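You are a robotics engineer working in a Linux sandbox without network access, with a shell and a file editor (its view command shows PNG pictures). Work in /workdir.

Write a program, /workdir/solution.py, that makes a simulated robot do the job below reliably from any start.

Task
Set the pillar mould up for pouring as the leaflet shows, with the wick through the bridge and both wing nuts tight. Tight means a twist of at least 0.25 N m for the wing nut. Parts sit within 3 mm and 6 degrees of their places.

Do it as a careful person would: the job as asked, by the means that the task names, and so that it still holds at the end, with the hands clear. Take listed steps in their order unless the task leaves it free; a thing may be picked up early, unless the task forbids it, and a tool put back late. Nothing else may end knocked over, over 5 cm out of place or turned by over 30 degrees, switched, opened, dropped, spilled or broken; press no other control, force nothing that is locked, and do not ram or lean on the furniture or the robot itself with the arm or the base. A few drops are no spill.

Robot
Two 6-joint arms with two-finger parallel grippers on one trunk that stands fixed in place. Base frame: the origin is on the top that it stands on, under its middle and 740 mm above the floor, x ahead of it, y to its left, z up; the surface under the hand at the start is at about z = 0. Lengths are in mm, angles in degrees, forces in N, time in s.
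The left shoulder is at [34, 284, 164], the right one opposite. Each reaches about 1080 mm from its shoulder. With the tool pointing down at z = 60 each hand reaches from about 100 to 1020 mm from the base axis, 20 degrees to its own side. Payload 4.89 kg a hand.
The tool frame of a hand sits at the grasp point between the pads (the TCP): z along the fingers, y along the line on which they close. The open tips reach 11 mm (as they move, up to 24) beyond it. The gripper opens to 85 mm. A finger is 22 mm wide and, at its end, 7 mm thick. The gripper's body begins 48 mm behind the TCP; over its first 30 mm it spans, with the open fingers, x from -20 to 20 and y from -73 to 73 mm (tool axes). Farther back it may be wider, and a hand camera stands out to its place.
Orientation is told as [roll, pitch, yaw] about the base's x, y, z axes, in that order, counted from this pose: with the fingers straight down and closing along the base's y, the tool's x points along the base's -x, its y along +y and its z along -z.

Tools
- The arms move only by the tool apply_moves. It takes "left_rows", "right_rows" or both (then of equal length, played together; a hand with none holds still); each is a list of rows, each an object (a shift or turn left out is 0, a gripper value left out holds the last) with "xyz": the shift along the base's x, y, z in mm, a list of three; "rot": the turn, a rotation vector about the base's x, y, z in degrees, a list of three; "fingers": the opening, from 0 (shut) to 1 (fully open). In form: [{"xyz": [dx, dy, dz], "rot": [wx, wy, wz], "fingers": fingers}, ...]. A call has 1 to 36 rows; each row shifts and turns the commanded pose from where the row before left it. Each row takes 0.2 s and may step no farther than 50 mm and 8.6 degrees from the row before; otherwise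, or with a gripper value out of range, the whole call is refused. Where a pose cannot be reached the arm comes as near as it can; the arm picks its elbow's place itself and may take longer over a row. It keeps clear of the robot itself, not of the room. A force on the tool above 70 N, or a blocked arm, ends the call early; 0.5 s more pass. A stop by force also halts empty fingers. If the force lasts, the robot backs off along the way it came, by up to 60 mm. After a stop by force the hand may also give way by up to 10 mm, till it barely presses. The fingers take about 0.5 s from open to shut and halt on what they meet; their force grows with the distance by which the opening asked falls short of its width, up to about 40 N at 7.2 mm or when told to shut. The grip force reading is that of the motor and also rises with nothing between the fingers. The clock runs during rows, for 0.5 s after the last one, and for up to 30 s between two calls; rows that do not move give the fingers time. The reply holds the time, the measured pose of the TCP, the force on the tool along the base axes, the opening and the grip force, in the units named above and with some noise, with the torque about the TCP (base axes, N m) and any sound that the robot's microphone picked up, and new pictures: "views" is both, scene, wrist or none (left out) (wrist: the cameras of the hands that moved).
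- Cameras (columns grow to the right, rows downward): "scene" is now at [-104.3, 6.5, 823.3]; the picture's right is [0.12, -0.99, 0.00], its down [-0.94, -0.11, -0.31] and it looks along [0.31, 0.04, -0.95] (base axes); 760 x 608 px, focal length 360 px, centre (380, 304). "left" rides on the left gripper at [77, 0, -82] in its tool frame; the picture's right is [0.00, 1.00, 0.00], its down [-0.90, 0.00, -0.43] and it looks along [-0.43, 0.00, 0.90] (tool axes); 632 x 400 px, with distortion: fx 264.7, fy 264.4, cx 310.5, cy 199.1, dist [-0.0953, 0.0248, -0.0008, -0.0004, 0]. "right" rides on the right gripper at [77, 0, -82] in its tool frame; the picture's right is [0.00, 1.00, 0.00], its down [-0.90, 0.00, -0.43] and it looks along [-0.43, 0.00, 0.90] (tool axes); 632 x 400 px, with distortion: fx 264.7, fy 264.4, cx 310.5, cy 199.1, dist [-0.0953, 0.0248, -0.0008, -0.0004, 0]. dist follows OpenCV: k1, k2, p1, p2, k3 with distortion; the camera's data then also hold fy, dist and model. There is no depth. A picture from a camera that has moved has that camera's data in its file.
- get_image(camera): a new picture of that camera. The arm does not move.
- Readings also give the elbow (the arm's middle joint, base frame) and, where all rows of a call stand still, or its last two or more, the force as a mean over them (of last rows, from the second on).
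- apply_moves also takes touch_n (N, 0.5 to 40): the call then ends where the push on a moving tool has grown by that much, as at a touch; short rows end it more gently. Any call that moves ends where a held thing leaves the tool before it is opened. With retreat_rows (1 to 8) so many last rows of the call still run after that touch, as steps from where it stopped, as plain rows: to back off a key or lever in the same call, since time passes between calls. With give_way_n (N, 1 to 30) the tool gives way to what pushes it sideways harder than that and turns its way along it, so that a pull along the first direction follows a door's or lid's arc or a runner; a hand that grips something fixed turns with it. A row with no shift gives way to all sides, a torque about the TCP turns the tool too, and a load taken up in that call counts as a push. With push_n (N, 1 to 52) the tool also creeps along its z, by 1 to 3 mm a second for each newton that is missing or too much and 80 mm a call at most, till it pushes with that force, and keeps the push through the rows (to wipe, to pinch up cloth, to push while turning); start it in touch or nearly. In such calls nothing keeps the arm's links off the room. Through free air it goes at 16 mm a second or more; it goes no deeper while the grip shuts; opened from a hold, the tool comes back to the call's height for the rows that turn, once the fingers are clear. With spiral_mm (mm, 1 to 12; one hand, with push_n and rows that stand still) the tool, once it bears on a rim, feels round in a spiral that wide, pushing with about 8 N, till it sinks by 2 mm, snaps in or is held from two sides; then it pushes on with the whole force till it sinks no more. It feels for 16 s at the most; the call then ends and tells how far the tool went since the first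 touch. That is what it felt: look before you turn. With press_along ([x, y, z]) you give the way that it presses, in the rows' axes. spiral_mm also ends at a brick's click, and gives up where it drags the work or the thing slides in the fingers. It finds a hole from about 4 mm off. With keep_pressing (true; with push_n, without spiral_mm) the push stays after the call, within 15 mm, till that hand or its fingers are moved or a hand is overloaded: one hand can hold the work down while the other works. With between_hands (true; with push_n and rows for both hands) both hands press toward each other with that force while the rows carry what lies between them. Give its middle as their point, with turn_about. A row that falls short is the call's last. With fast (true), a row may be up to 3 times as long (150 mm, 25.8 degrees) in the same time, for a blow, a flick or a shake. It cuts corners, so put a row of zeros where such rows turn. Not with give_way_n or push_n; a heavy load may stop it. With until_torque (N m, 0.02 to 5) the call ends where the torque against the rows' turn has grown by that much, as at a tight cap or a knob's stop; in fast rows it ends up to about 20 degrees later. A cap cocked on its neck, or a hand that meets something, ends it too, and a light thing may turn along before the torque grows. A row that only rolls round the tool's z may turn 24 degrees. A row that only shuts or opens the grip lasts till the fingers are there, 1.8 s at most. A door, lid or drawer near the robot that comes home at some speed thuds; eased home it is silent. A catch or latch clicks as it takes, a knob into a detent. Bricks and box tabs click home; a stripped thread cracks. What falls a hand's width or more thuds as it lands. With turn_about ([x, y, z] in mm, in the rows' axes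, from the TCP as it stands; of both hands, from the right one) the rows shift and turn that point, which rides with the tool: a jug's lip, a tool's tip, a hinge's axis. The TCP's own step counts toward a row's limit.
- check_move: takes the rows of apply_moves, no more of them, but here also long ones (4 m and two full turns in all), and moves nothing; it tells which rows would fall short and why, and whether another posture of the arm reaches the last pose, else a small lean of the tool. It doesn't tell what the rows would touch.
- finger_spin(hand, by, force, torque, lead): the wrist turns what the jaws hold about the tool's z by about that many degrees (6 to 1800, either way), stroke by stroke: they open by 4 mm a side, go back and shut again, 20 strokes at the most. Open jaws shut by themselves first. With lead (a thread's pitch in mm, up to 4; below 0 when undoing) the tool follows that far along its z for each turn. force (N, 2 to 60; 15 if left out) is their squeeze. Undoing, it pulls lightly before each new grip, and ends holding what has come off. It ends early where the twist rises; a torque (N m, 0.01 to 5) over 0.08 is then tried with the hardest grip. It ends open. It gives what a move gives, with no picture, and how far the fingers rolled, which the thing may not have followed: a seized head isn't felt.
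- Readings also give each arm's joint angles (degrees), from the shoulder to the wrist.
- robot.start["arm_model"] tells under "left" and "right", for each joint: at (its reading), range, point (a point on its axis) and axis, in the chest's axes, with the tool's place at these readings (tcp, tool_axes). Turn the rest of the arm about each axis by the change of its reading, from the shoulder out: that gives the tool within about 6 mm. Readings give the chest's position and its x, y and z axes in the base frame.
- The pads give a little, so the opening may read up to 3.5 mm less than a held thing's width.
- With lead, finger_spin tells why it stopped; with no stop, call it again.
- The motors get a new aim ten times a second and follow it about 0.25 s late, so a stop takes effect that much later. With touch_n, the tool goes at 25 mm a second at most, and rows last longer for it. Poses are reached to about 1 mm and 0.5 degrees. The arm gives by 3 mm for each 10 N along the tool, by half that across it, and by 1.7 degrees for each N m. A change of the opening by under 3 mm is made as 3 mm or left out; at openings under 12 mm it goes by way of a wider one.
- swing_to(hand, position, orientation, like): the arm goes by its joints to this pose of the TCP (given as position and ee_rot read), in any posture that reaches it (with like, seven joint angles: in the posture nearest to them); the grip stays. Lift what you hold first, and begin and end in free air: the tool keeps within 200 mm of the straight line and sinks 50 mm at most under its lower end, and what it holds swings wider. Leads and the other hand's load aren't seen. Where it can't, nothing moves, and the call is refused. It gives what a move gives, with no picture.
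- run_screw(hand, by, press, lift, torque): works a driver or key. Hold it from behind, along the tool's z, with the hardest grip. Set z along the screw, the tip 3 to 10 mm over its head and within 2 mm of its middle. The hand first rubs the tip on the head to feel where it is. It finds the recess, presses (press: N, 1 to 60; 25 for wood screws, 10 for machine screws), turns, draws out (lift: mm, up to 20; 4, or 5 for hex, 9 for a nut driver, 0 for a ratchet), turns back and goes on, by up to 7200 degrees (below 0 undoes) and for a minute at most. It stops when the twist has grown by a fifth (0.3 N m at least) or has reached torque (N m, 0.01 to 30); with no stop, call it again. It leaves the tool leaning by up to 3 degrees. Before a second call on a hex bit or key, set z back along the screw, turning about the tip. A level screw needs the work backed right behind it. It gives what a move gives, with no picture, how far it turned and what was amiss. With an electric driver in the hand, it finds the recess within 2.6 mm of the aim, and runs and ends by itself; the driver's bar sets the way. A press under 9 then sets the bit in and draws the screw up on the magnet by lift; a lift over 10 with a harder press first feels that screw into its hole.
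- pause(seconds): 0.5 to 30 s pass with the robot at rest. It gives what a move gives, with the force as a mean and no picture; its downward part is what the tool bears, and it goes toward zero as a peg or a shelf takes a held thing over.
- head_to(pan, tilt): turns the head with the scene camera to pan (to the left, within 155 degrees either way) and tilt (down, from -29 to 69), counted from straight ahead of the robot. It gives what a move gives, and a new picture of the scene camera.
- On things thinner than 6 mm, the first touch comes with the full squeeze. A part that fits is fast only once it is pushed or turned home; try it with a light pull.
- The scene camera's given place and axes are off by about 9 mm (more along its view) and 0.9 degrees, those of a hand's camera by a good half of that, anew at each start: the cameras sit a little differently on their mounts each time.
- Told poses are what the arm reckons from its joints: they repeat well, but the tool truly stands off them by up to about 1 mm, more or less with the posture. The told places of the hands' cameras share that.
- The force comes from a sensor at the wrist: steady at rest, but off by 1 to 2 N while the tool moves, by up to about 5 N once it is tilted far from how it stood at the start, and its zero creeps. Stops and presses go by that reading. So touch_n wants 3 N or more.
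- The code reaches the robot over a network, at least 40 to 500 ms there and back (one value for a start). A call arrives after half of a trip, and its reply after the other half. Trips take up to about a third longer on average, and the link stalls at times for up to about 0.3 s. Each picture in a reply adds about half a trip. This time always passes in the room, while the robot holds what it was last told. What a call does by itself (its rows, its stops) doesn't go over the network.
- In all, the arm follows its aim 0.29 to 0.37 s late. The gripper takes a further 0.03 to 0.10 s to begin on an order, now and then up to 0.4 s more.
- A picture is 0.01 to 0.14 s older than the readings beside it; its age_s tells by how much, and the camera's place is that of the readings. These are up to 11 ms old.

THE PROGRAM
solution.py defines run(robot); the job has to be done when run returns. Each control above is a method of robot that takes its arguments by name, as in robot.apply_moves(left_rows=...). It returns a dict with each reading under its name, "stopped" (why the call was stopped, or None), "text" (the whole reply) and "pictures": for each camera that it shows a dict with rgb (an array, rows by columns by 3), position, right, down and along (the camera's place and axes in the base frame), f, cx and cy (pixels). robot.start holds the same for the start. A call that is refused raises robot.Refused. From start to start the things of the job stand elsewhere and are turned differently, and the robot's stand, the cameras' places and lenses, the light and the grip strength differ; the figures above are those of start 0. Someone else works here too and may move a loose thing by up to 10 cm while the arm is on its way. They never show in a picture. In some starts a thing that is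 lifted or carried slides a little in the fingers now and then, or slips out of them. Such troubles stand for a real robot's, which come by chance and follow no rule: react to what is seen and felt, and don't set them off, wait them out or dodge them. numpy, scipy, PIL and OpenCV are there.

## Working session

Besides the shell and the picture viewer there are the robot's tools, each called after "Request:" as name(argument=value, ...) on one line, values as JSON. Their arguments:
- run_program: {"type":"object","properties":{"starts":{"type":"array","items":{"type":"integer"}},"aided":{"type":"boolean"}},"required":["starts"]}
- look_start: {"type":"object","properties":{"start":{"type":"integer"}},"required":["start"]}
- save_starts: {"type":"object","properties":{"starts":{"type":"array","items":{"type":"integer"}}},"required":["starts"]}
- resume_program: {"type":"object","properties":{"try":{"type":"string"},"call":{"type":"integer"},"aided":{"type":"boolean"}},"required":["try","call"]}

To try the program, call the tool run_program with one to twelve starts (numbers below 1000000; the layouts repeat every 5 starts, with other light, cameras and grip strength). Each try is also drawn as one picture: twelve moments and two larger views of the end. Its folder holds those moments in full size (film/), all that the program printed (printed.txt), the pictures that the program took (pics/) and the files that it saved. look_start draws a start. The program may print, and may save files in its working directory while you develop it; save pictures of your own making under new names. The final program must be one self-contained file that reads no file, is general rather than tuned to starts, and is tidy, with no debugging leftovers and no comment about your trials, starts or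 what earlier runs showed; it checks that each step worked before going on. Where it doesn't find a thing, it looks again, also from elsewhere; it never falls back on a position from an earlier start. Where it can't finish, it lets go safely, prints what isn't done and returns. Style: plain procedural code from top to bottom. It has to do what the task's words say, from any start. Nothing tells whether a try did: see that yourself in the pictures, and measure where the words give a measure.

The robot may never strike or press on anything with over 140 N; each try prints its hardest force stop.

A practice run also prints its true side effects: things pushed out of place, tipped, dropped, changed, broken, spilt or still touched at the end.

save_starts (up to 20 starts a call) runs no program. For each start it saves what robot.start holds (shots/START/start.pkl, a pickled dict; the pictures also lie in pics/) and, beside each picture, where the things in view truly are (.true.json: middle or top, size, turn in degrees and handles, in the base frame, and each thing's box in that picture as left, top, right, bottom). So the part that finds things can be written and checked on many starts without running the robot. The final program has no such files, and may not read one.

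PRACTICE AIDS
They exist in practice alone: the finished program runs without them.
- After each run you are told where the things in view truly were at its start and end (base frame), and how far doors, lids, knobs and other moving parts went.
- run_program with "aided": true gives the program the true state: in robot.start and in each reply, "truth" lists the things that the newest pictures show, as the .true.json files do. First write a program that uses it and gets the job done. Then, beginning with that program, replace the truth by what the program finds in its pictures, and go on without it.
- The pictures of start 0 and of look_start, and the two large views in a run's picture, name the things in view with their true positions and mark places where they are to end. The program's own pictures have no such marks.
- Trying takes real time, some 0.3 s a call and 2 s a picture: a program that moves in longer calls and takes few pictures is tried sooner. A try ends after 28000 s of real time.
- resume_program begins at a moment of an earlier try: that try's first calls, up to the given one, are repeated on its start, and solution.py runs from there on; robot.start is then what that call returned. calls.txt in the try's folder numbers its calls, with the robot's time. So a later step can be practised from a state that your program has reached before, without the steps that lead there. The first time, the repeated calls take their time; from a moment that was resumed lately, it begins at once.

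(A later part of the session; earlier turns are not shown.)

View /workdir/tmp/m.png

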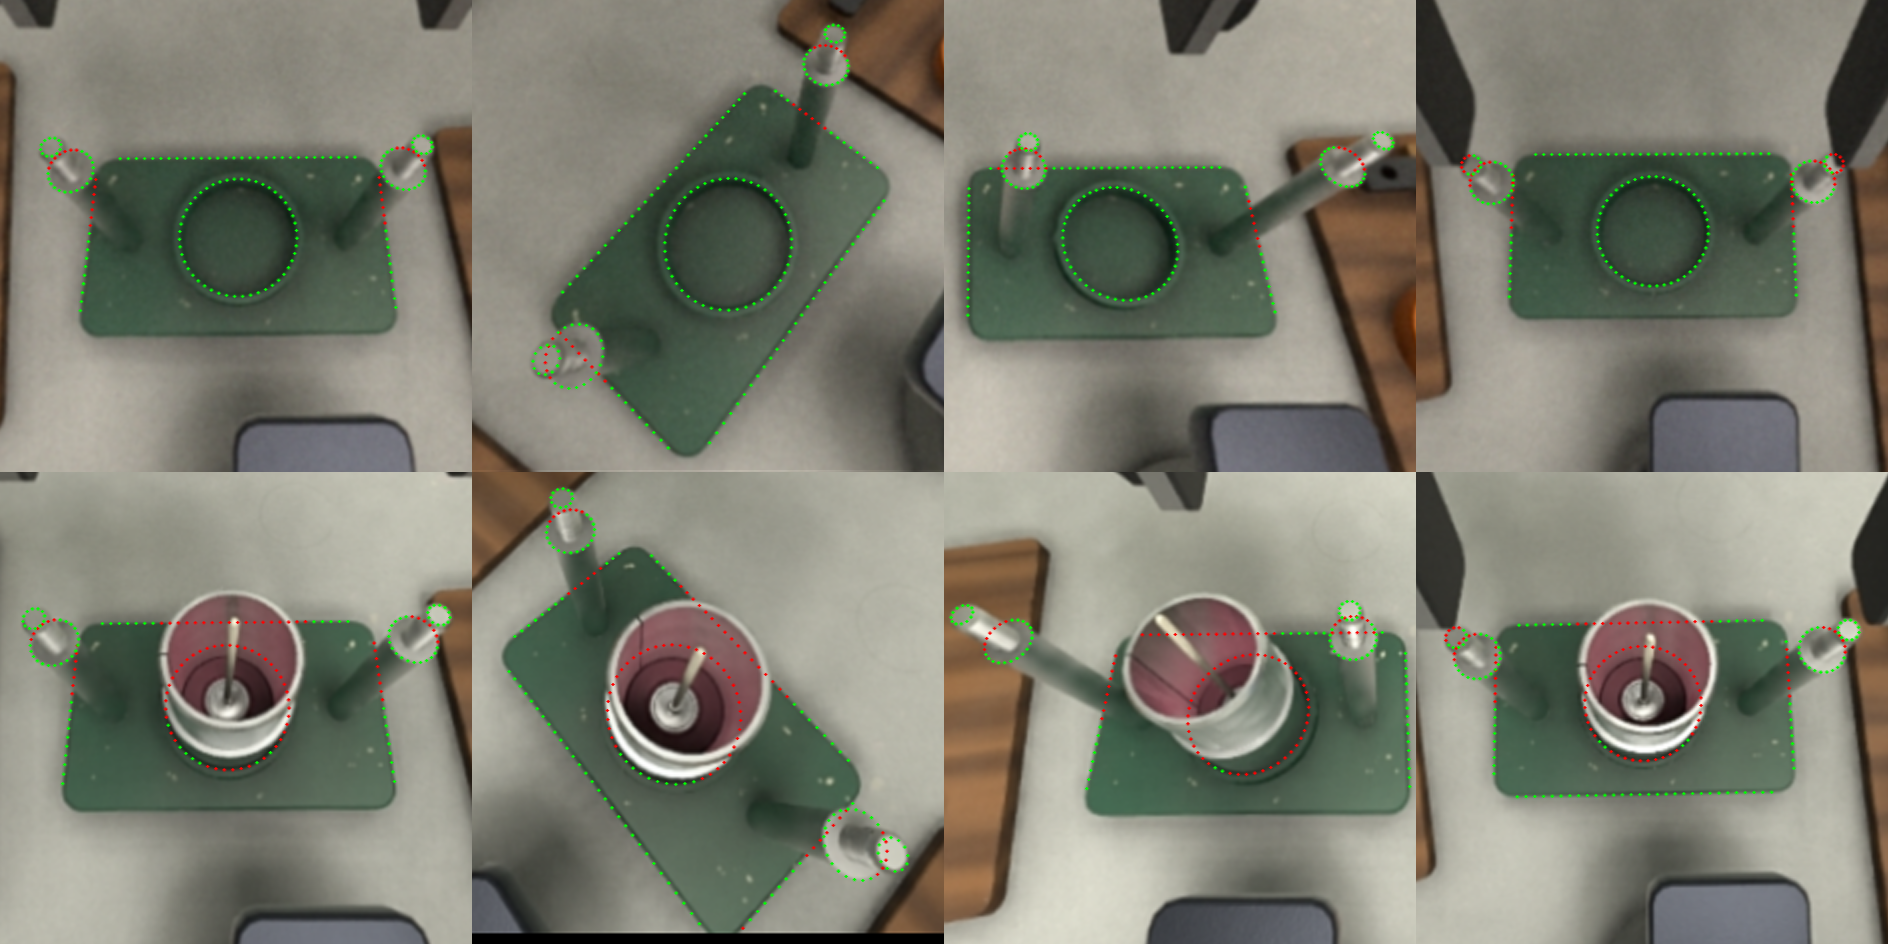

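```bash
cd /workdir; ls; ls dev; wc -l dev/*.py; cat dev/lib0.py
```

```text
dev
pics
runs
shots
solution.py
start0
tmp
a1.py
a2.py
a3.py
a4.py
a5.py
a6.py
a7.py
a8.py
a9.py
ba.py
base.py
crop.py
data.py
eyes.pkl
geo.py
lib0.py
mont.py
t1.py
t2.py
v1.py
   43 dev/a1.py
   30 dev/a2.py
   39 dev/a3.py
   24 dev/a4.py
   12 dev/a5.py
   14 dev/a6.py
   17 dev/a7.py
   13 dev/a8.py
  151 dev/a9.py
   42 dev/ba.py
  102 dev/base.py
   13 dev/crop.py
   33 dev/data.py
   67 dev/geo.py
   93 dev/lib0.py
   15 dev/mont.py
   16 dev/t1.py
   19 dev/t2.py
  121 dev/v1.py
  864 total
import numpy as np, cv2, pickle
from scipy.spatial.transform import Rotation as Rot
np.set_printoptions(precision=2, suppress=True, linewidth=160)
DOWN = np.diag([-1.0, 1.0, -1.0])
SIDE = {'left': 1, 'right': -1}
CAM_AT = np.array([77.0, 0.0, -81.8])
W = {'bias': {}, 'n': 0}

def turn(rv): return Rot.from_rotvec(rv, degrees=True).as_matrix()
def upright(yaw): return turn([0, 0, yaw]) @ DOWN
def unit(a): return np.array([np.cos(np.radians(a)), np.sin(np.radians(a)), 0.0])
def wrap(a, span=360): return (a + span / 2) % span - span / 2
def pose(h):
    r = W['r']
    return np.array(r[h + '_position'], float) - W['bias'].get(h, 0), Rot.from_euler('xyz', r[h + '_ee_rot'], degrees=True).as_matrix() @ DOWN
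def yaw_of(R): return np.degrees(np.arctan2(-R[0, 1], R[1, 1]))
def width(h): return W['r'][h + '_gripper_width']
def force(h): return np.array(W['r'][h + '_wrist_force'])
def begin(robot):
    W['robot'], W['r'] = robot, robot.start
    for h in SIDE:
        if h in robot.start.get('pictures', {}):
            p, R = pose(h)
            W['bias'][h] = p + R @ CAM_AT - np.array(robot.start['pictures'][h]['position'])
    if len(W['bias']) < 2: W['bias'] = {'left': np.array([0.8, -0.3, 0.]), 'right': np.array([-0.8, 0.4, 0.3])}
def play(h, rows, **kw):
    for i in range(0, len(rows), 36):
        r = W['r'] = W['robot'].apply_moves(**{h + '_rows': rows[i:i + 36]}, **kw)
        if r['stopped']: break
    return r
def line(p0, Ra, p1, Rb, step=45):
    rv = Rot.from_matrix(Rb @ Ra.T).as_rotvec(degrees=True); d = np.asarray(p1, float) - p0
    n = int(max(1, np.ceil(np.linalg.norm(d) / step), np.ceil(np.linalg.norm(rv) / 8)))
    return [{'xyz': (d / n).tolist(), 'rot': (rv / n).tolist()} for _ in range(n)]
STILL = {'xyz': [0, 0, 0]}
def go(h, p, R=None, opening=None, step=45, rest=0, **kw):
    p0, Ra = pose(h)
    rows = line(p0, Ra, p, Ra if R is None else R, step) + [STILL] * rest
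    if opening is not None: rows[0] = dict(rows[0], fingers=opening / 85)
    r = play(h, rows, **kw)
    if 'touch_n' not in kw and (r['stopped'] or np.linalg.norm(pose(h)[0] - p) > 4): print(h, 'SHORT', np.round(p, 1), pose(h)[0], r['stopped'])
    return r
def fine(h, p, R, step=20):
    go(h, p, R, step=step, rest=1)
    for _ in range(3):
        q, Q = pose(h)
        if np.linalg.norm(q - p) < 0.3 and Rot.from_matrix(R @ Q.T).magnitude() < 0.004: break
        go(h, p, R, rest=1)
def grip(h, opening):
    play(h, [{'fingers': opening / 85}, STILL, STILL])
    return width(h)
def shot(h, name):
    r = play(h, [STILL] * 2, views='wrist')
    W['n'] += 1
    pickle.dump({'pic': r['pictures'][h], 'pose': pose(h), 'truth': r.get('truth'), 'w': width(h), 'h': h}, open(name + '.pkl', 'wb'))
    return r
def polar(h, p):
    dx, dy = p[0] - 60, SIDE[h] * p[1] - 420; d = np.hypot(dx, dy)
    return np.degrees(np.arctan2(dy, dx) + np.arcsin(134 / d)), np.sqrt(d * d - 134 ** 2)
def unpolar(h, th, r, z):
    c, sn = np.cos(np.radians(th)), np.sin(np.radians(th))
    return np.array([60 + r * c + 134 * sn, SIDE[h] * (420 + r * sn - 134 * c), z])
def sweep(h, th1, r1, z1, yaw1):
    p, R = pose(h); th0, r0 = polar(h, p); yaw0 = W['r'][h + '_ee_rot'][2]; z0 = p[2]
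    n = int(max(2, abs(th1 - th0) / 4.5, abs(yaw1 - yaw0) / 7.9, abs(r1 - r0) / 30, abs(z1 - z0) / 30)) + 1
    rows = []
    for t in np.arange(1, n + 1) / n:
        q, Q = unpolar(h, th0 + t * (th1 - th0), r0 + t * (r1 - r0), z0 + t * (z1 - z0)), upright(yaw0 + t * (yaw1 - yaw0))
        rows += line(p, R, q, Q); p, R = q, Q
    play(h, rows)
def park(h):
    p, _ = pose(h)
    go(h, [p[0], p[1], max(p[2], 400)])
    sweep(h, 0, 200, 520, 0); sweep(h, -30, 120, 520, 0); sweep(h, -90, 120, 520, -SIDE[h] * 90)
def unpark(h):
    sweep(h, -30, 120, 520, 0); sweep(h, -20, 300, 450, 0)
    go(h, [280, SIDE[h] * 100, 400], upright(0))
def say(h, tag):
    r = W['r']; p, R = pose(h)
    print(tag, p, np.array(r[h + '_ee_rot']), 'F', force(h), 'T', np.array(r[h + '_torque']), 'w', width(h), r[h + '_finger_force'], (r['stopped'] or '')[:70], r.get('sound') or '')
def things(r, name):
    t = r['truth']; t = t['things'] if isinstance(t, dict) else t
    return [x for x in t if name in x['name']]
def tell(r, *names):
    for n in names:
        for t in things(r, n): print('    ', t['name'], t['centre'], t['yaw'], t['tilt'], t['foot_top_z'])
def hop(h, p, R, opening=None, z=280):
    q, Q = pose(h)
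    if q[2] < z - 3: go(h, [q[0], q[1], z], Q)
    go(h, [p[0], p[1], z], R, opening)
    go(h, p, R)
def lower(h, dz, n=4, step=1.0):
    return play(h, [{'xyz': [0, 0, -step]}] * int(round(dz / step)), touch_n=n)
```

```bash
cd /workdir; cat dev/a9.py
```

```text
FULL = {'stand': 'mould stand', 'seal': 'pink mould seal', 'wick': 'long wick', 'shell': 'mould shell', 'band': 'orange clamp', 'collar': 'blue pouring', 'bridge': 'wick bridge', 'nut': 'wing nut'}
SEEN = {}
def snap(h, tag):
    r = shot(h, '%03d_%s' % (W['n'], tag))
    for k, n in FULL.items():
        ts = things(r, n)
        if ts: SEEN[k] = ts
    return r
def where(kind, t):
    p = np.array(t['centre'][:2] + [t['foot_top_z'][0]]); a = t['yaw']
    if kind == 'shell': a += 90; p = p - 13.65 * unit(a)
    return p, a
def nearest(kind, p):
    return min(SEEN[kind], key=lambda t: np.linalg.norm(np.array(t['centre'][:2]) - p[:2]))
def reach(h, p, R):
    q, Q = pose(h); rows = []
    for a, A in (([q[0], q[1], 280], Q), ([p[0], p[1], 280], R), (p, R)):
        rv = Rot.from_matrix(A @ Q.T).as_rotvec(degrees=True)
        rows.append({'xyz': (np.array(a) - q).tolist(), 'rot': rv.tolist()}); q, Q = np.array(a, float), A
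    return 'every row' in W['robot'].check_move(**{h + '_rows': rows})['text']
def hop(h, p, R, opening=None, z=280):
    q, Q = pose(h)
    if q[2] < z - 3 and np.linalg.norm((q - p)[:2]) > 5: go(h, [q[0], q[1], z], Q)
    y0, y1 = yaw_of(Q), yaw_of(R)
    if abs(y1 - y0) > 170: go(h, [(p[0] + q[0]) / 2, (p[1] + q[1]) / 2, z], upright((y0 + y1) / 2))
    go(h, [p[0], p[1], z], R, opening)
    go(h, p, R)
GRASP = {'seal': (36, 58, 38), 'wick': (117, 30, 0), 'shell': (106, 24, 0), 'band': (30, 74, 52), 'collar': (26, 74, 52), 'bridge': (25.5, 40, 0), 'nut': (26.5, 36, 0)}
SEAT = {'seal': (14, 24.5), 'wick': (31, 35), 'shell': (17, 35), 'band': (61, 107), 'collar': (99, 107), 'bridge': (121, 142), 'nut': (136, 142)}
def inhand(h, kind, tag):
    p, R = pose(h); t = nearest(kind, p); q, a = where(kind, t)
    d = R.T @ (q - p); print('  ', tag, d, 'yaw', round(wrap(a - yaw_of(R)), 1), 'tilt', t['tilt'], 'w', width(h), 'z', round(p[2]))
    return d, t
def loose(kind):
    c = where('stand', SEEN['stand'][0])[0]
    ts = [t for t in SEEN[kind] if np.linalg.norm(np.array(t['centre'][:2]) - c[:2]) > 65]
    return min(ts, key=lambda t: abs(t['centre'][1]))
def pick(h, kind):
    zg, wo, wc = GRASP[kind]; s = SIDE[h]
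    t = loose(kind)
    for _ in range(5):
        p, a = where(kind, t)
        if t['tilt'] > 10: print('NOT UPRIGHT', t); return None
        g = p + [0, 0, zg] + (22 * unit(a) if kind == 'shell' else 0)
        if kind == 'shell': ys = [wrap(a + 90 + s * 90, 180) - s * 90]
        elif kind in ('bridge', 'nut'): ys = [wrap(a + s * 90, 180) - s * 90]
        else: ys = [-s * y for y in ((125, 105, 90) if kind == 'seal' else (90, 110, 60))]
        R = None
        for lean in (0, 5, -5, 10, -10):
            for y in ys:
                A = upright(y) @ turn([0, lean, 0])
                if R is None and reach(h, g, A): R = A; print(kind, p, a, 'yaw', y, 'lean', lean)
        if R is None: print('NO REACH', kind, p); return None
        moved = False
        hop(h, g + [0, 0, 100], R, wo)
        for dz, tag in ((100, 'far'), (35, 'near'), (0, 'at')):
            if dz == 0: fine(h, g, R)
            elif dz < 100: go(h, g + [0, 0, dz], R)
            snap(h, kind + '_' + tag); t = nearest(kind, p)
            if np.linalg.norm(where(kind, t)[0] - p) > 2.5: print('MOVED', kind, tag, p, '->', t); moved = True; break
        if moved: go(h, g + [0, 0, 100], R); continue
        grip(h, wc); snap(h, kind + '_grip'); d0, _ = inhand(h, kind, 'grip')
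        go(h, g + [0, 0, 30], R, step=15)
        if W['r']['stopped']: print('STOP', W['r']['text'][:200])
        snap(h, kind + '_up'); d, t = inhand(h, kind, 'up')
        if abs(d[2] - d0[2]) > 15: print('LOST at lift', kind, t); grip(h, wo); go(h, g + [0, 0, 100], R); continue
        return R, d
def place(h, kind, k, R0):
    zs, ze = SEAT[kind]; zg, wo, wc = GRASP[kind]; s = SIDE[h]
    lean = upright(yaw_of(R0)).T @ R0
    for _ in range(4):
        C, sy = where('stand', SEEN['stand'][0]); sy = wrap(sy + 90, 180) - 90
        P = C.copy(); v = np.zeros(3)
        if kind in ('seal', 'wick'): y = sy + 138
        elif kind == 'shell': v = unit(sy + 90 + 180 * k); y = sy + 180 - 180 * k; P += 22 * v
        elif kind == 'nut': P += (56 - 112 * k) * unit(sy); y = sy + 180
        else: y = sy
        R = upright(y) @ lean
        hop(h, P + 3 * v + [0, 0, 155 + zg], R)
        if W['r']['stopped']: print('STOP', W['r']['text'][:200])
        snap(h, kind + '_hover'); d, t = inhand(h, kind, 'hover')
        if abs(d[2] - zg) > 15 or np.linalg.norm(d[:2]) > 35: print('LOST on the way', kind, t); grip(h, wo); return False
        if np.linalg.norm(where('stand', SEEN['stand'][0])[0] - C) < 2.5: break
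        print('STAND MOVED', C, SEEN['stand'][0])
    if ze < 100: go(h, P + 3 * v + [0, 0, ze + zg + 35], R, step=25); snap(h, kind + '_mid')
    fine(h, P + 3 * v + [0, 0, ze + zg + 6], R); snap(h, kind + '_over'); d, t = inhand(h, kind, 'over')
    q = where(kind, t)[0]; e = (P - 22 * v + 3 * v - q) * [1, 1, 0]
    if np.linalg.norm(e) > 1.0: print('correct', e); P = P + e; fine(h, P + 3 * v + [0, 0, ze + zg + 6], R)
    if kind == 'shell':
        lower(h, 11); go(h, P - 0.3 * v + [0, 0, pose(h)[0][2]], R, step=1, rest=1)
    end = 92.5 if kind == 'band' else zs + zg - 4
    for n in (4, 8, 12):
        for _ in range(2):
            dz = min(36, pose(h)[0][2] - end)
            if dz > 0.6: lower(h, dz, n)
            if W['r']['stopped']: break
        print('   down', n, round(pose(h)[0][2] - zs - zg, 1), force(h), (W['r']['stopped'] or '')[:60])
        if pose(h)[0][2] < zs + zg + 2.5: break
    snap(h, kind + '_down'); inhand(h, kind, 'down')
    grip(h, {'shell': 9.5, 'wick': 20, 'nut': 46}.get(kind, wo))
    if kind == 'nut': screw(h, P, y)
    p = pose(h)[0]
    go(h, p + [0, 0, 15], step=5); go(h, [p[0], p[1], 200], step=25); snap(h, kind + '_done')
    t = nearest(kind, P); print('DONE', kind, t['centre'], t['yaw'], t['tilt'], t['foot_top_z'], 'stand', SEEN['stand'][0]['centre'], SEEN['stand'][0]['yaw'])
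    return True
def screw(h, P, y):
    for k in range(16):
        z = max(162.5 - 0.625 * k, 157.0)
        fine(h, np.array([P[0], P[1], z]), upright(y)) if k in (0, 9) else None
        play(h, [{'fingers': 0}, {'xyz': [0, 0, -1 if k == 0 else 0]}])
        r = play(h, [{'xyz': [0, 0, -0.625 / 12 * (k < 9)], 'rot': [0, 0, -15]}] * 12, until_torque=0.2)
        if r['stopped']: break
        play(h, [{'fingers': 46 / 85}] + [{'rot': [0, 0, 22.5]}] * 8)
        if k in (0, 5): snap(h, 'nut_turn')
    say(h, 'seat k=%d' % k)
    pushed = False; ts = []
    for j in range(30):
        r = play(h, [{'rot': [0, 0, -2]}] * 2); ts.append(r['left_torque'][2])
        if ts[-1] > 0.2 and not pushed: play(h, [{'xyz': [0, 0, -1]}] * 4); pushed = True
        if ts[-1] > 0.62: break
    print('torques', ts, 'rest', play(h, [STILL] * 6)['left_torque'][2])
    play(h, [{'rot': [0, 0, 3]}] * 2 + [{'xyz': [0, 0, 4]}]); grip(h, 46)
def calibrate(h):
    s = SIDE[h]
    go(h, [280, s * 100, 400], upright(0), 85)
    go(h, [230, 0, 290], upright(0)); snap(h, 'survey')
    C, _ = where('stand', SEEN['stand'][0])
    for d, yaw, tilt in (((20, 0, 200), 0, 0), ((20, 40, 190), 50, 0), ((10, -70, 200), 0, 0), ((0, 0, 190), 0, 18), ((30, -50, 240), -45, 0), ((0, -10, 190), -90, 0)):
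        go(h, C + np.array(d) * [1, s, 1], upright(s * yaw) @ turn([0, tilt, 0])); snap(h, 'cal')
    go(h, pose(h)[0] * [1, 1, 0] + [0, 0, 290])
    for p, yaw in (((150, 230, 290), 90), ((240, 270, 270), 70)):
        go(h, np.array(p) * [1, -s, 1], upright(-s * yaw)); snap(h, 'survey')
def run(robot):
    begin(robot)
    for h in SIDE:
        p, _ = pose(h); go(h, [p[0], p[1], 400])
    park('left')
    for h, parts in (('right', ('seal', 'wick', 'shell', 'shell')), ('left', ('band', 'collar', 'bridge', 'nut', 'nut'))):
        calibrate(h)
        for i, kind in enumerate(parts):
            for attempt in range(3):
                if i or attempt: hop(h, np.array([150, -SIDE[h] * 230, 290]), upright(-SIDE[h] * 90), 85); snap(h, 'survey')
                g = pick(h, kind)
                if g is None: return
                if place(h, kind, parts[:i].count(kind), g[0]): break
        go(h, pose(h)[0] * [1, 1, 0] + [0, 0, 260], opening=85)
        C, _ = where('stand', SEEN['stand'][0])
        for yaw in (-45, 45): go(h, C + [0, 0, 220], upright(yaw)); snap(h, 'check')
        go(h, [280, SIDE[h] * 100, 400], upright(0), 85)
        if h == 'right': park('right'); unpark('left')
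```

```bash
cd /workdir; cat dev/v1.py; cat dev/data.py; cat dev/t2.py
```

```text
import numpy as np, cv2
from scipy.optimize import least_squares
from scipy.spatial.transform import Rotation

W = {'eye': {'left': np.eye(4), 'right': np.eye(4)}}
TOP, FOOT, RIM, FLANK = 0, 1, 2, 3

def frame(p=(0, 0, 0), rv=(0, 0, 0)):
    M = np.eye(4)
    M[:3, :3] = Rotation.from_rotvec(rv, degrees=True).as_matrix()
    M[:3, 3] = p
    return M
def spot(x, y, z, yaw=0.0): return frame((x, y, z), (0, 0, yaw))
def inv(M): return np.linalg.inv(M)
def carry(M, P): return P @ M[:3, :3].T + M[:3, 3]
def heading(M): return np.degrees(np.arctan2(M[1, 0], M[0, 0]))
def wrap(a, span=360): return (a + span / 2) % span - span / 2

def arc(r, z, wall, mode, at=(0, 0), span=(0, 360), n=48):
    a = np.radians(span[0] + (np.arange(n) + 0.5) / n * (span[1] - span[0]))
    c, s, o = np.cos(a), np.sin(a), np.zeros(n)
    return np.c_[at[0] + r * c, at[1] + r * s, o + z, -s, c, o, wall * c, wall * s, o, o + mode]
def straight(p, q, normal, mode, n):
    p, d = np.array(p, float), np.subtract(q, p)
    return np.array([[*(p + d * (i + 0.5) / n), *(d / np.linalg.norm(d)), *normal, mode] for i in range(n)])
def oblong(a, b, z, mode, corner, n):
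    return np.vstack([straight((corner - a, s * b, z), (a - corner, s * b, z), (0, s, 0), mode, n) for s in (1, -1)]
                     + [straight((s * a, corner - b, z), (s * a, b - corner, z), (s, 0, 0), mode, max(4, n * b // a)) for s in (1, -1)])
def drum(r, z0, z1, at=(0, 0)):
    return np.vstack([arc(r, z, 1, TOP, at, n=16)[:, :3] for z in (z0, z1)])
def brick(xs, ys, zs):
    return np.array([(x, y, z) for x in xs for y in ys for z in zs], float)
def tip_reach(opening):
    return np.interp(opening, [0, 17, 43, 58, 85], [23.7, 24.1, 21.9, 19.0, 10.8])

def make_view(pic, hand, tool, opening):
    K = np.array([[pic['f'], 0, pic['cx']], [0, pic['fy'], pic['cy']], [0, 0, 1]])
    rgb = cv2.undistort(np.asarray(pic['rgb'], np.float32), K, np.array(pic['dist'], float))
    told = np.eye(4)
    told[:3, :3] = Rotation.from_matrix(np.array([pic['right'], pic['down'], pic['along']]).T).as_matrix()
    told[:3, 3] = pic['position']
    return {'rgb': cv2.GaussianBlur(rgb, (0, 0), 0.6), 'K': K, 'told': told, 'hand': hand, 'tool': tool, 'opening': opening}
def camera(view): return view['told'] @ W['eye'][view['hand']]
def project(view, P, cam=None):
    q = carry(inv(camera(view) if cam is None else cam), P)
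    return q[..., :2] / np.maximum(q[..., 2:], 1) * view['K'].diagonal()[:2] + view['K'][:2, 2]
def sample(img, uv):
    uv = uv.astype(np.float32)
    return cv2.remap(img, uv[..., 0], uv[..., 1], cv2.INTER_LINEAR)
def finger_blocks(opening):
    y, t = opening / 2, tip_reach(opening)
    out = []
    for s in (1, -1):
        out.append(brick((-11, 11), (s * y, s * (y + 8)), (t, t - 38)))
        out.append(np.vstack([brick((-9, 9), (s * (y + 7), s * (y + 14)), [t - 4]), brick((-15, 15), (s * y, s * (y + 20)), [t - 38])]))
        out.append(np.vstack([brick((-20, 20), (s * (y - 2), s * (y + 32)), [t - 38]), brick((-20, 20), (s * 2, s * 76), [-70])]))
    return out + [brick((-20, 38), (-45, 45), (-58, -80))]
def skyline(view, blocks):
    h, w = view['rgb'].shape[:2]
    top = np.full((h, w), 1e4, np.float32)
    top[3:-3, 3:-3] = -1e4
    for B in blocks + [carry(view['tool'], B) for B in finger_blocks(view['opening'])]:
        hull = cv2.convexHull(np.clip(project(view, B), -3000, 3000).round().astype(np.int32))
        patch = cv2.polylines(cv2.fillConvexPoly(np.zeros((h, w), np.uint8), hull, 1), [hull], True, 1, 3)
        top[patch > 0] = np.maximum(top[patch > 0], B[:, 2].max())
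    return top
def lookup(img, uv):
    i = (uv + 0.5).astype(np.int32)
    return img[np.clip(i[..., 1], 0, img.shape[0] - 1), np.clip(i[..., 0], 0, img.shape[1] - 1)]
def facing(E, toward):
    f = np.sum(E[:, 6:9] * toward, axis=-1) / np.linalg.norm(toward, axis=-1)
    g = np.sum(E[:, 6:9] * toward, axis=-1) / np.linalg.norm(toward[..., :2], axis=-1)
    mode = E[:, 9]
    return (mode == RIM) | (mode == TOP) & (f < 0) | (mode == FOOT) & (f > 0.03) | (mode == FLANK) & (abs(g) < 0.26)
def find_edges(view, uv, normal, reach):
    s = np.arange(-reach - 1.5, reach + 1.6, 0.25)
    profile = sample(view['rgb'], uv[:, None] + s[:, None] * normal[:, None])
    g = cv2.GaussianBlur(np.linalg.norm(profile[:, 6:] - profile[:, :-6], axis=2), (9, 1), 1.5)
    s, mid = s[4:-4], g[:, 1:-1]
    peaks = np.where((mid >= g[:, :-2]) & (mid > g[:, 2:]), mid, 0)
    i, k = np.argmax(np.sqrt(peaks) * np.exp(-0.5 * (s / reach) ** 2), axis=1), np.arange(len(g))
    bend = np.minimum(g[k, i] - 2 * g[k, i + 1] + g[k, i + 2], -1e-6)
    return s[i] + 0.25 * np.clip(0.5 * (g[k, i] - g[k, i + 2]) / bend, -1, 1), peaks[k, i]
def fit(E, blocks, M0, views, spread, pivot=None, others=(), reaches=(5, 3, 2, 1.5), eye_spread=None, dbg=None):
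    pivot = frame(M0[:3, 3]) if pivot is None else pivot
    hand = views[0]['hand']; eye0 = W['eye'][hand]
    scale = np.r_[spread, np.zeros(6) if eye_spread is None else eye_spread]
    free = np.flatnonzero(scale)
    def unpack(x):
        d = np.zeros(12); d[free] = x * scale[free]
        return pivot @ frame(d[:3], d[3:6]) @ inv(pivot) @ M0, eye0 @ frame(d[6:9], d[9:])
    def misses(x):
        M, eye = unpack(x)
        return np.concatenate([np.sum((project(v, carry(M, P), v['told'] @ eye) - uv) * n, axis=1) for v, P, uv, n in marks])
    def cost(x):
        r = misses(x) / soft
        return np.r_[np.sign(r) * np.sqrt(np.log1p(r * r)), x]
    x = np.zeros(len(free))
    for reach in reaches:
        M, W['eye'][hand] = unpack(x)
        marks, total, soft, ids = [], 0, 0.25 * reach, []
        for v in views:
            P = carry(M, E[:, :3]); uv = project(v, P)
            seen = facing(E, carry(inv(M), camera(v)[:3, 3]) - E[:, :3])
            seen &= lookup(skyline(v, [carry(M, B) for B in blocks] + list(others)), uv) < P[:, 2] + 2
            if not seen.any(): continue
            t = project(v, carry(M, E[seen, :3] + 0.2 * E[seen, 3:6])) - uv[seen]
            n = t[:, ::-1] * [1, -1] / np.maximum(np.linalg.norm(t, axis=1, keepdims=True), 1e-6)
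            off, strength = find_edges(v, uv[seen], n, reach)
            good = strength > 6
            marks.append((v, E[seen, :3][good], (uv[seen] + off[:, None] * n)[good], n[good]))
            ids.append(np.flatnonzero(seen)[good])
            total += seen.sum()
        if sum(len(m[1]) for m in marks) < 8:
            W['eye'][hand] = eye0
            return M0, 0.0
        if len(free): x = least_squares(cost, x, max_nfev=20).x
    M, W['eye'][hand] = unpack(x)
    r = misses(x)
    if dbg is not None: dbg.update(marks=marks, r=r, ids=ids, total=total)
    return M, np.sum(abs(r) < 0.7) / total
import glob,pickle,numpy as np,cv2,os
from v1 import *
np.set_printoptions(precision=2,suppress=True,linewidth=200)
FULL = {'stand': 'mould stand', 'seal': 'pink mould seal', 'wick': 'long wick', 'shell': 'mould shell', 'band': 'orange clamp', 'collar': 'blue pouring', 'bridge': 'wick bridge', 'nut': 'wing nut'}
def loadv(f):
    d=pickle.load(open(f,'rb')); T=np.eye(4); T[:3,3],T[:3,:3]=d['pose']
    v=make_view(d['pic'],d['h'],T,d['w']); v['truth']=d['truth']; v['name']=f; return v
def views(run,tag,hand=None):
    vs=[loadv(f) for f in sorted(glob.glob(f'{run}/*_{tag}.pkl'))]
    return [v for v in vs if hand is None or v['hand']==hand]
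def true(v,kind,near=None):
    out=[]
    for t in v['truth']:
        if FULL[kind] in t['name']:
            a=t['yaw']; p=np.array(t['centre'][:2]+[t['foot_top_z'][0]])
            if kind=='shell': a+=90; p=p-13.65*np.array([np.cos(np.radians(a)),np.sin(np.radians(a)),0])
            out.append(spot(*p,a))
    near=v['tool'][:3,3] if near is None else near
    return sorted(out,key=lambda M:np.linalg.norm(M[:2,3]-near[:2]))
def p6(M): return np.r_[M[:3,3],Rotation.from_matrix(M[:3,:3]).as_rotvec(degrees=True)]
def draw(v,E,M,blocks=(),others=(),s=4,half=70,centre=None):
    P=carry(M,E[:,:3]); uv=project(v,P); seen=facing(E,carry(inv(M),camera(v)[:3,3])-E[:,:3])
    vis=lookup(skyline(v,[carry(M,B) for B in blocks]+list(others)),uv)<P[:,2]+2
    c=(uv.min(0)+uv.max(0))/2 if centre is None else centre
    A=np.array([[-s,0,(c[0]+half)*s],[0,-s,(c[1]+half)*s]])
    im=cv2.warpAffine(v['rgb'][:,:,::-1].clip(0,255).astype(np.uint8),A,(int(2*half*s),int(2*half*s)),flags=cv2.INTER_CUBIC)
    for q,a,b in zip(uv,seen,vis):
        if a: cv2.circle(im,tuple(((A[:,:2]@q+A[:,2])*16).astype(int)),16,(0,255,0) if b else (0,0,255),-1,cv2.LINE_AA,4)
    return im
def sheet(ims,cols,out='/workdir/tmp/m.png'):
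    ims=list(ims)
    while len(ims)%cols: ims.append(ims[0]*0)
    cv2.imwrite(out,np.vstack([np.hstack(ims[i:i+cols]) for i in range(0,len(ims),cols)]))
from data import *
import time
curves=[oblong(78,46,12,TOP,10,30),arc(29.4,24.5,-1,RIM)]+[arc(7.5,121,1,RIM,(x,0),n=24) for x in (56,-56)]+[arc(3,142,1,RIM,(x,0),n=12) for x in (56,-56)]
E=np.vstack(curves); cid=np.concatenate([[i]*len(c) for i,c in enumerate(curves)])
B=[drum(r,z0,z1,(x,0)) for x in (56,-56) for r,z0,z1 in ((7.5,12,121),(4,121,142))]
eyes={}; ims=[]
for s in (1,2,3,4):
    run=f'/workdir/runs/019_start{s}'
    for h in ('right','left'):
        vs=views(run,'cal',h); M0=true(vs[0],'stand')[0]; BB=B+([drum(27.5,20,107)] if h=='left' else [])
        for name,use,sz in (('all',vs,3),('flat',vs[:3]+vs[4:],0)):
            W['eye'][h]=np.eye(4); t0=time.time(); d={}
            M,q=fit(curves[0],BB,M0,use,[10,10,0,0,0,5],reaches=(14,8,4),eye_spread=[5,5,8,1,1,1])
            M,q=fit(E,BB,M,use,[10,10,sz,0,0,5],reaches=(4,3,2,1.5),eye_spread=[5,5,8,1,1,1],dbg=d)
            ids=cid[np.concatenate(d['ids'])]
            print(s,h,name,'eye',p6(W['eye'][h]),'M-true',p6(M)-p6(M0),'q %.2f'%q,'med',np.array([np.median(abs(d['r'][ids==i])) for i in range(6)]),'%.1fs'%(time.time()-t0))
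        eyes[s,h]=W['eye'][h]
        if s==2: ims+=[draw(v,E,M,BB,s=2,half=118) for v in vs[:4]]
pickle.dump(eyes,open('eyes.pkl','wb')); sheet(ims,4)
```

```bash
cd /workdir; cat dev/crop.py dev/mont.py; ls runs | tail -30; ls runs/019_start1 | head -150 | tr '\n' ' '
```

```text
import sys,glob,cv2,numpy as np,pickle
tags=sys.argv[1].split(','); dirs=sys.argv[2:]
rows=[]
for d in dirs:
    row=[]
    for t in tags:
        k=0
        if ':' in t: t,k=t.split(':'); k=int(k)
        f=sorted(glob.glob(f'{d}/*_{t}.pkl'))[k]
        im=cv2.rotate(np.ascontiguousarray(pickle.load(open(f,'rb'))['pic']['rgb'][:,:,::-1]),cv2.ROTATE_180)
        row.append(cv2.resize(im[90:290,240:400],None,fx=2.4,fy=2.4,interpolation=cv2.INTER_CUBIC))
    rows.append(np.hstack(row))
cv2.imwrite('tmp/m.png',np.vstack(rows))
import sys,cv2,numpy as np,pickle
def L(path):
    if path.endswith('.png'): im=cv2.imread(path)
    else: im=pickle.load(open(path,'rb'))['pic']['rgb'][:,:,::-1]
    return cv2.rotate(np.ascontiguousarray(im),cv2.ROTATE_180) if im.shape[0]==400 else cv2.resize(im,(632,400))
def mont(paths,out,cols=3,s=1.0):
    ims=[]
    for p in paths:
        im=L(p).copy(); cv2.putText(im,p.split('/')[-1][:-4],(5,20),0,0.7,(0,255,255),2); ims.append(im)
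    while len(ims)%cols: ims.append(ims[0]*0)
    m=np.vstack([np.hstack(ims[i:i+cols]) for i in range(0,len(ims),cols)])
    cv2.imwrite(out,cv2.resize(m,None,fx=s,fy=s,interpolation=cv2.INTER_CUBIC if s>1 else cv2.INTER_AREA))
if __name__=='__main__':
    D=sys.argv[1]; cols=int(sys.argv[2]); s=float(sys.argv[3])
    mont([D+'/'+n+('' if n.endswith('.png') else '.pkl') for n in sys.argv[4:]],'tmp/m.png',cols,s)
002_start1
003_start0
004_start0
005_start0
006_start0
007_start0
008_start0
009_start0
010_start0
011_start0
012_start0
013_start0
014_start0
015_start0
016_start0
017_start0
018_start0
019_start1
019_start2
019_start3
019_start4
000_survey.pkl 001_cal.pkl 002_cal.pkl 003_cal.pkl 004_cal.pkl 005_cal.pkl 006_cal.pkl 007_survey.pkl 008_survey.pkl 009_seal_far.pkl 010_seal_near.pkl 011_seal_at.pkl 012_seal_grip.pkl 013_seal_up.pkl 014_seal_hover.pkl 015_seal_mid.pkl 016_seal_over.pkl 017_seal_down.pkl 018_seal_done.pkl 019_survey.pkl 020_wick_far.pkl 021_wick_near.pkl 022_wick_at.pkl 023_wick_grip.pkl 024_wick_up.pkl 025_wick_hover.pkl 026_wick_mid.pkl 027_wick_over.pkl 028_wick_down.pkl 029_wick_done.pkl 030_survey.pkl 031_shell_far.pkl 032_shell_near.pkl 033_shell_at.pkl 034_shell_grip.pkl 035_shell_up.pkl 036_shell_hover.pkl 037_shell_mid.pkl 038_shell_over.pkl 039_shell_down.pkl 040_shell_done.pkl 041_survey.pkl 042_shell_far.pkl 043_shell_near.pkl 044_shell_at.pkl 045_shell_grip.pkl 046_shell_up.pkl 047_shell_hover.pkl 048_shell_mid.pkl 049_shell_over.pkl 050_shell_down.pkl 051_shell_done.pkl 052_check.pkl 053_check.pkl 054_survey.pkl 055_cal.pkl 056_cal.pkl 057_cal.pkl 058_cal.pkl 059_cal.pkl 060_cal.pkl 061_survey.pkl 062_survey.pkl 063_band_far.pkl 064_band_near.pkl 065_band_at.pkl 066_band_grip.pkl 067_band_up.pkl 068_band_hover.pkl 069_band_over.pkl 070_band_down.pkl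 071_band_done.pkl 072_survey.pkl 073_collar_far.pkl 074_collar_near.pkl 075_collar_at.pkl 076_collar_grip.pkl 077_collar_up.pkl 078_collar_hover.pkl 079_collar_over.pkl 080_collar_down.pkl 081_collar_done.pkl 082_survey.pkl 083_bridge_far.pkl 084_bridge_near.pkl 085_bridge_at.pkl 086_bridge_grip.pkl 087_bridge_up.pkl 088_bridge_hover.pkl 089_bridge_over.pkl 090_bridge_down.pkl 091_bridge_done.pkl 092_survey.pkl 093_nut_far.pkl 094_nut_near.pkl 095_nut_at.pkl 096_nut_grip.pkl 097_nut_up.pkl 098_nut_hover.pkl 099_nut_over.pkl 100_nut_down.pkl 101_nut_turn.pkl 102_nut_turn.pkl 103_nut_done.pkl 104_survey.pkl 105_nut_far.pkl 106_nut_near.pkl 107_nut_at.pkl 108_nut_grip.pkl 109_nut_up.pkl 110_nut_hover.pkl 111_nut_over.pkl 112_nut_down.pkl 113_nut_turn.pkl 114_nut_turn.pkl 115_nut_done.pkl 116_check.pkl 117_check.pkl calls.txt film film.png pics printed.txt solution.py 
```

View /workdir/start0/pics/000_scene.png

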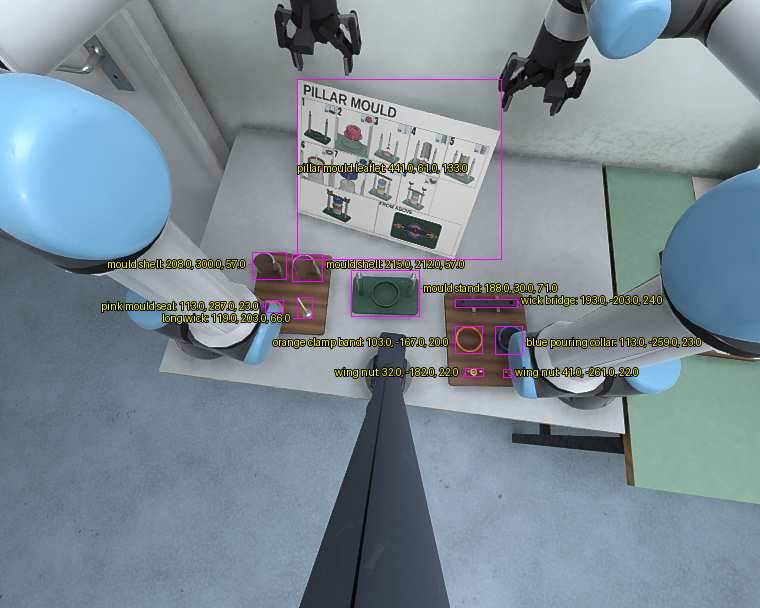

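```bash
cd /workdir; python dev/mont.py runs/019_start2 3 1.0 000_survey 007_survey 008_survey 054_survey 061_survey 062_survey
```

```text
(no output)
```

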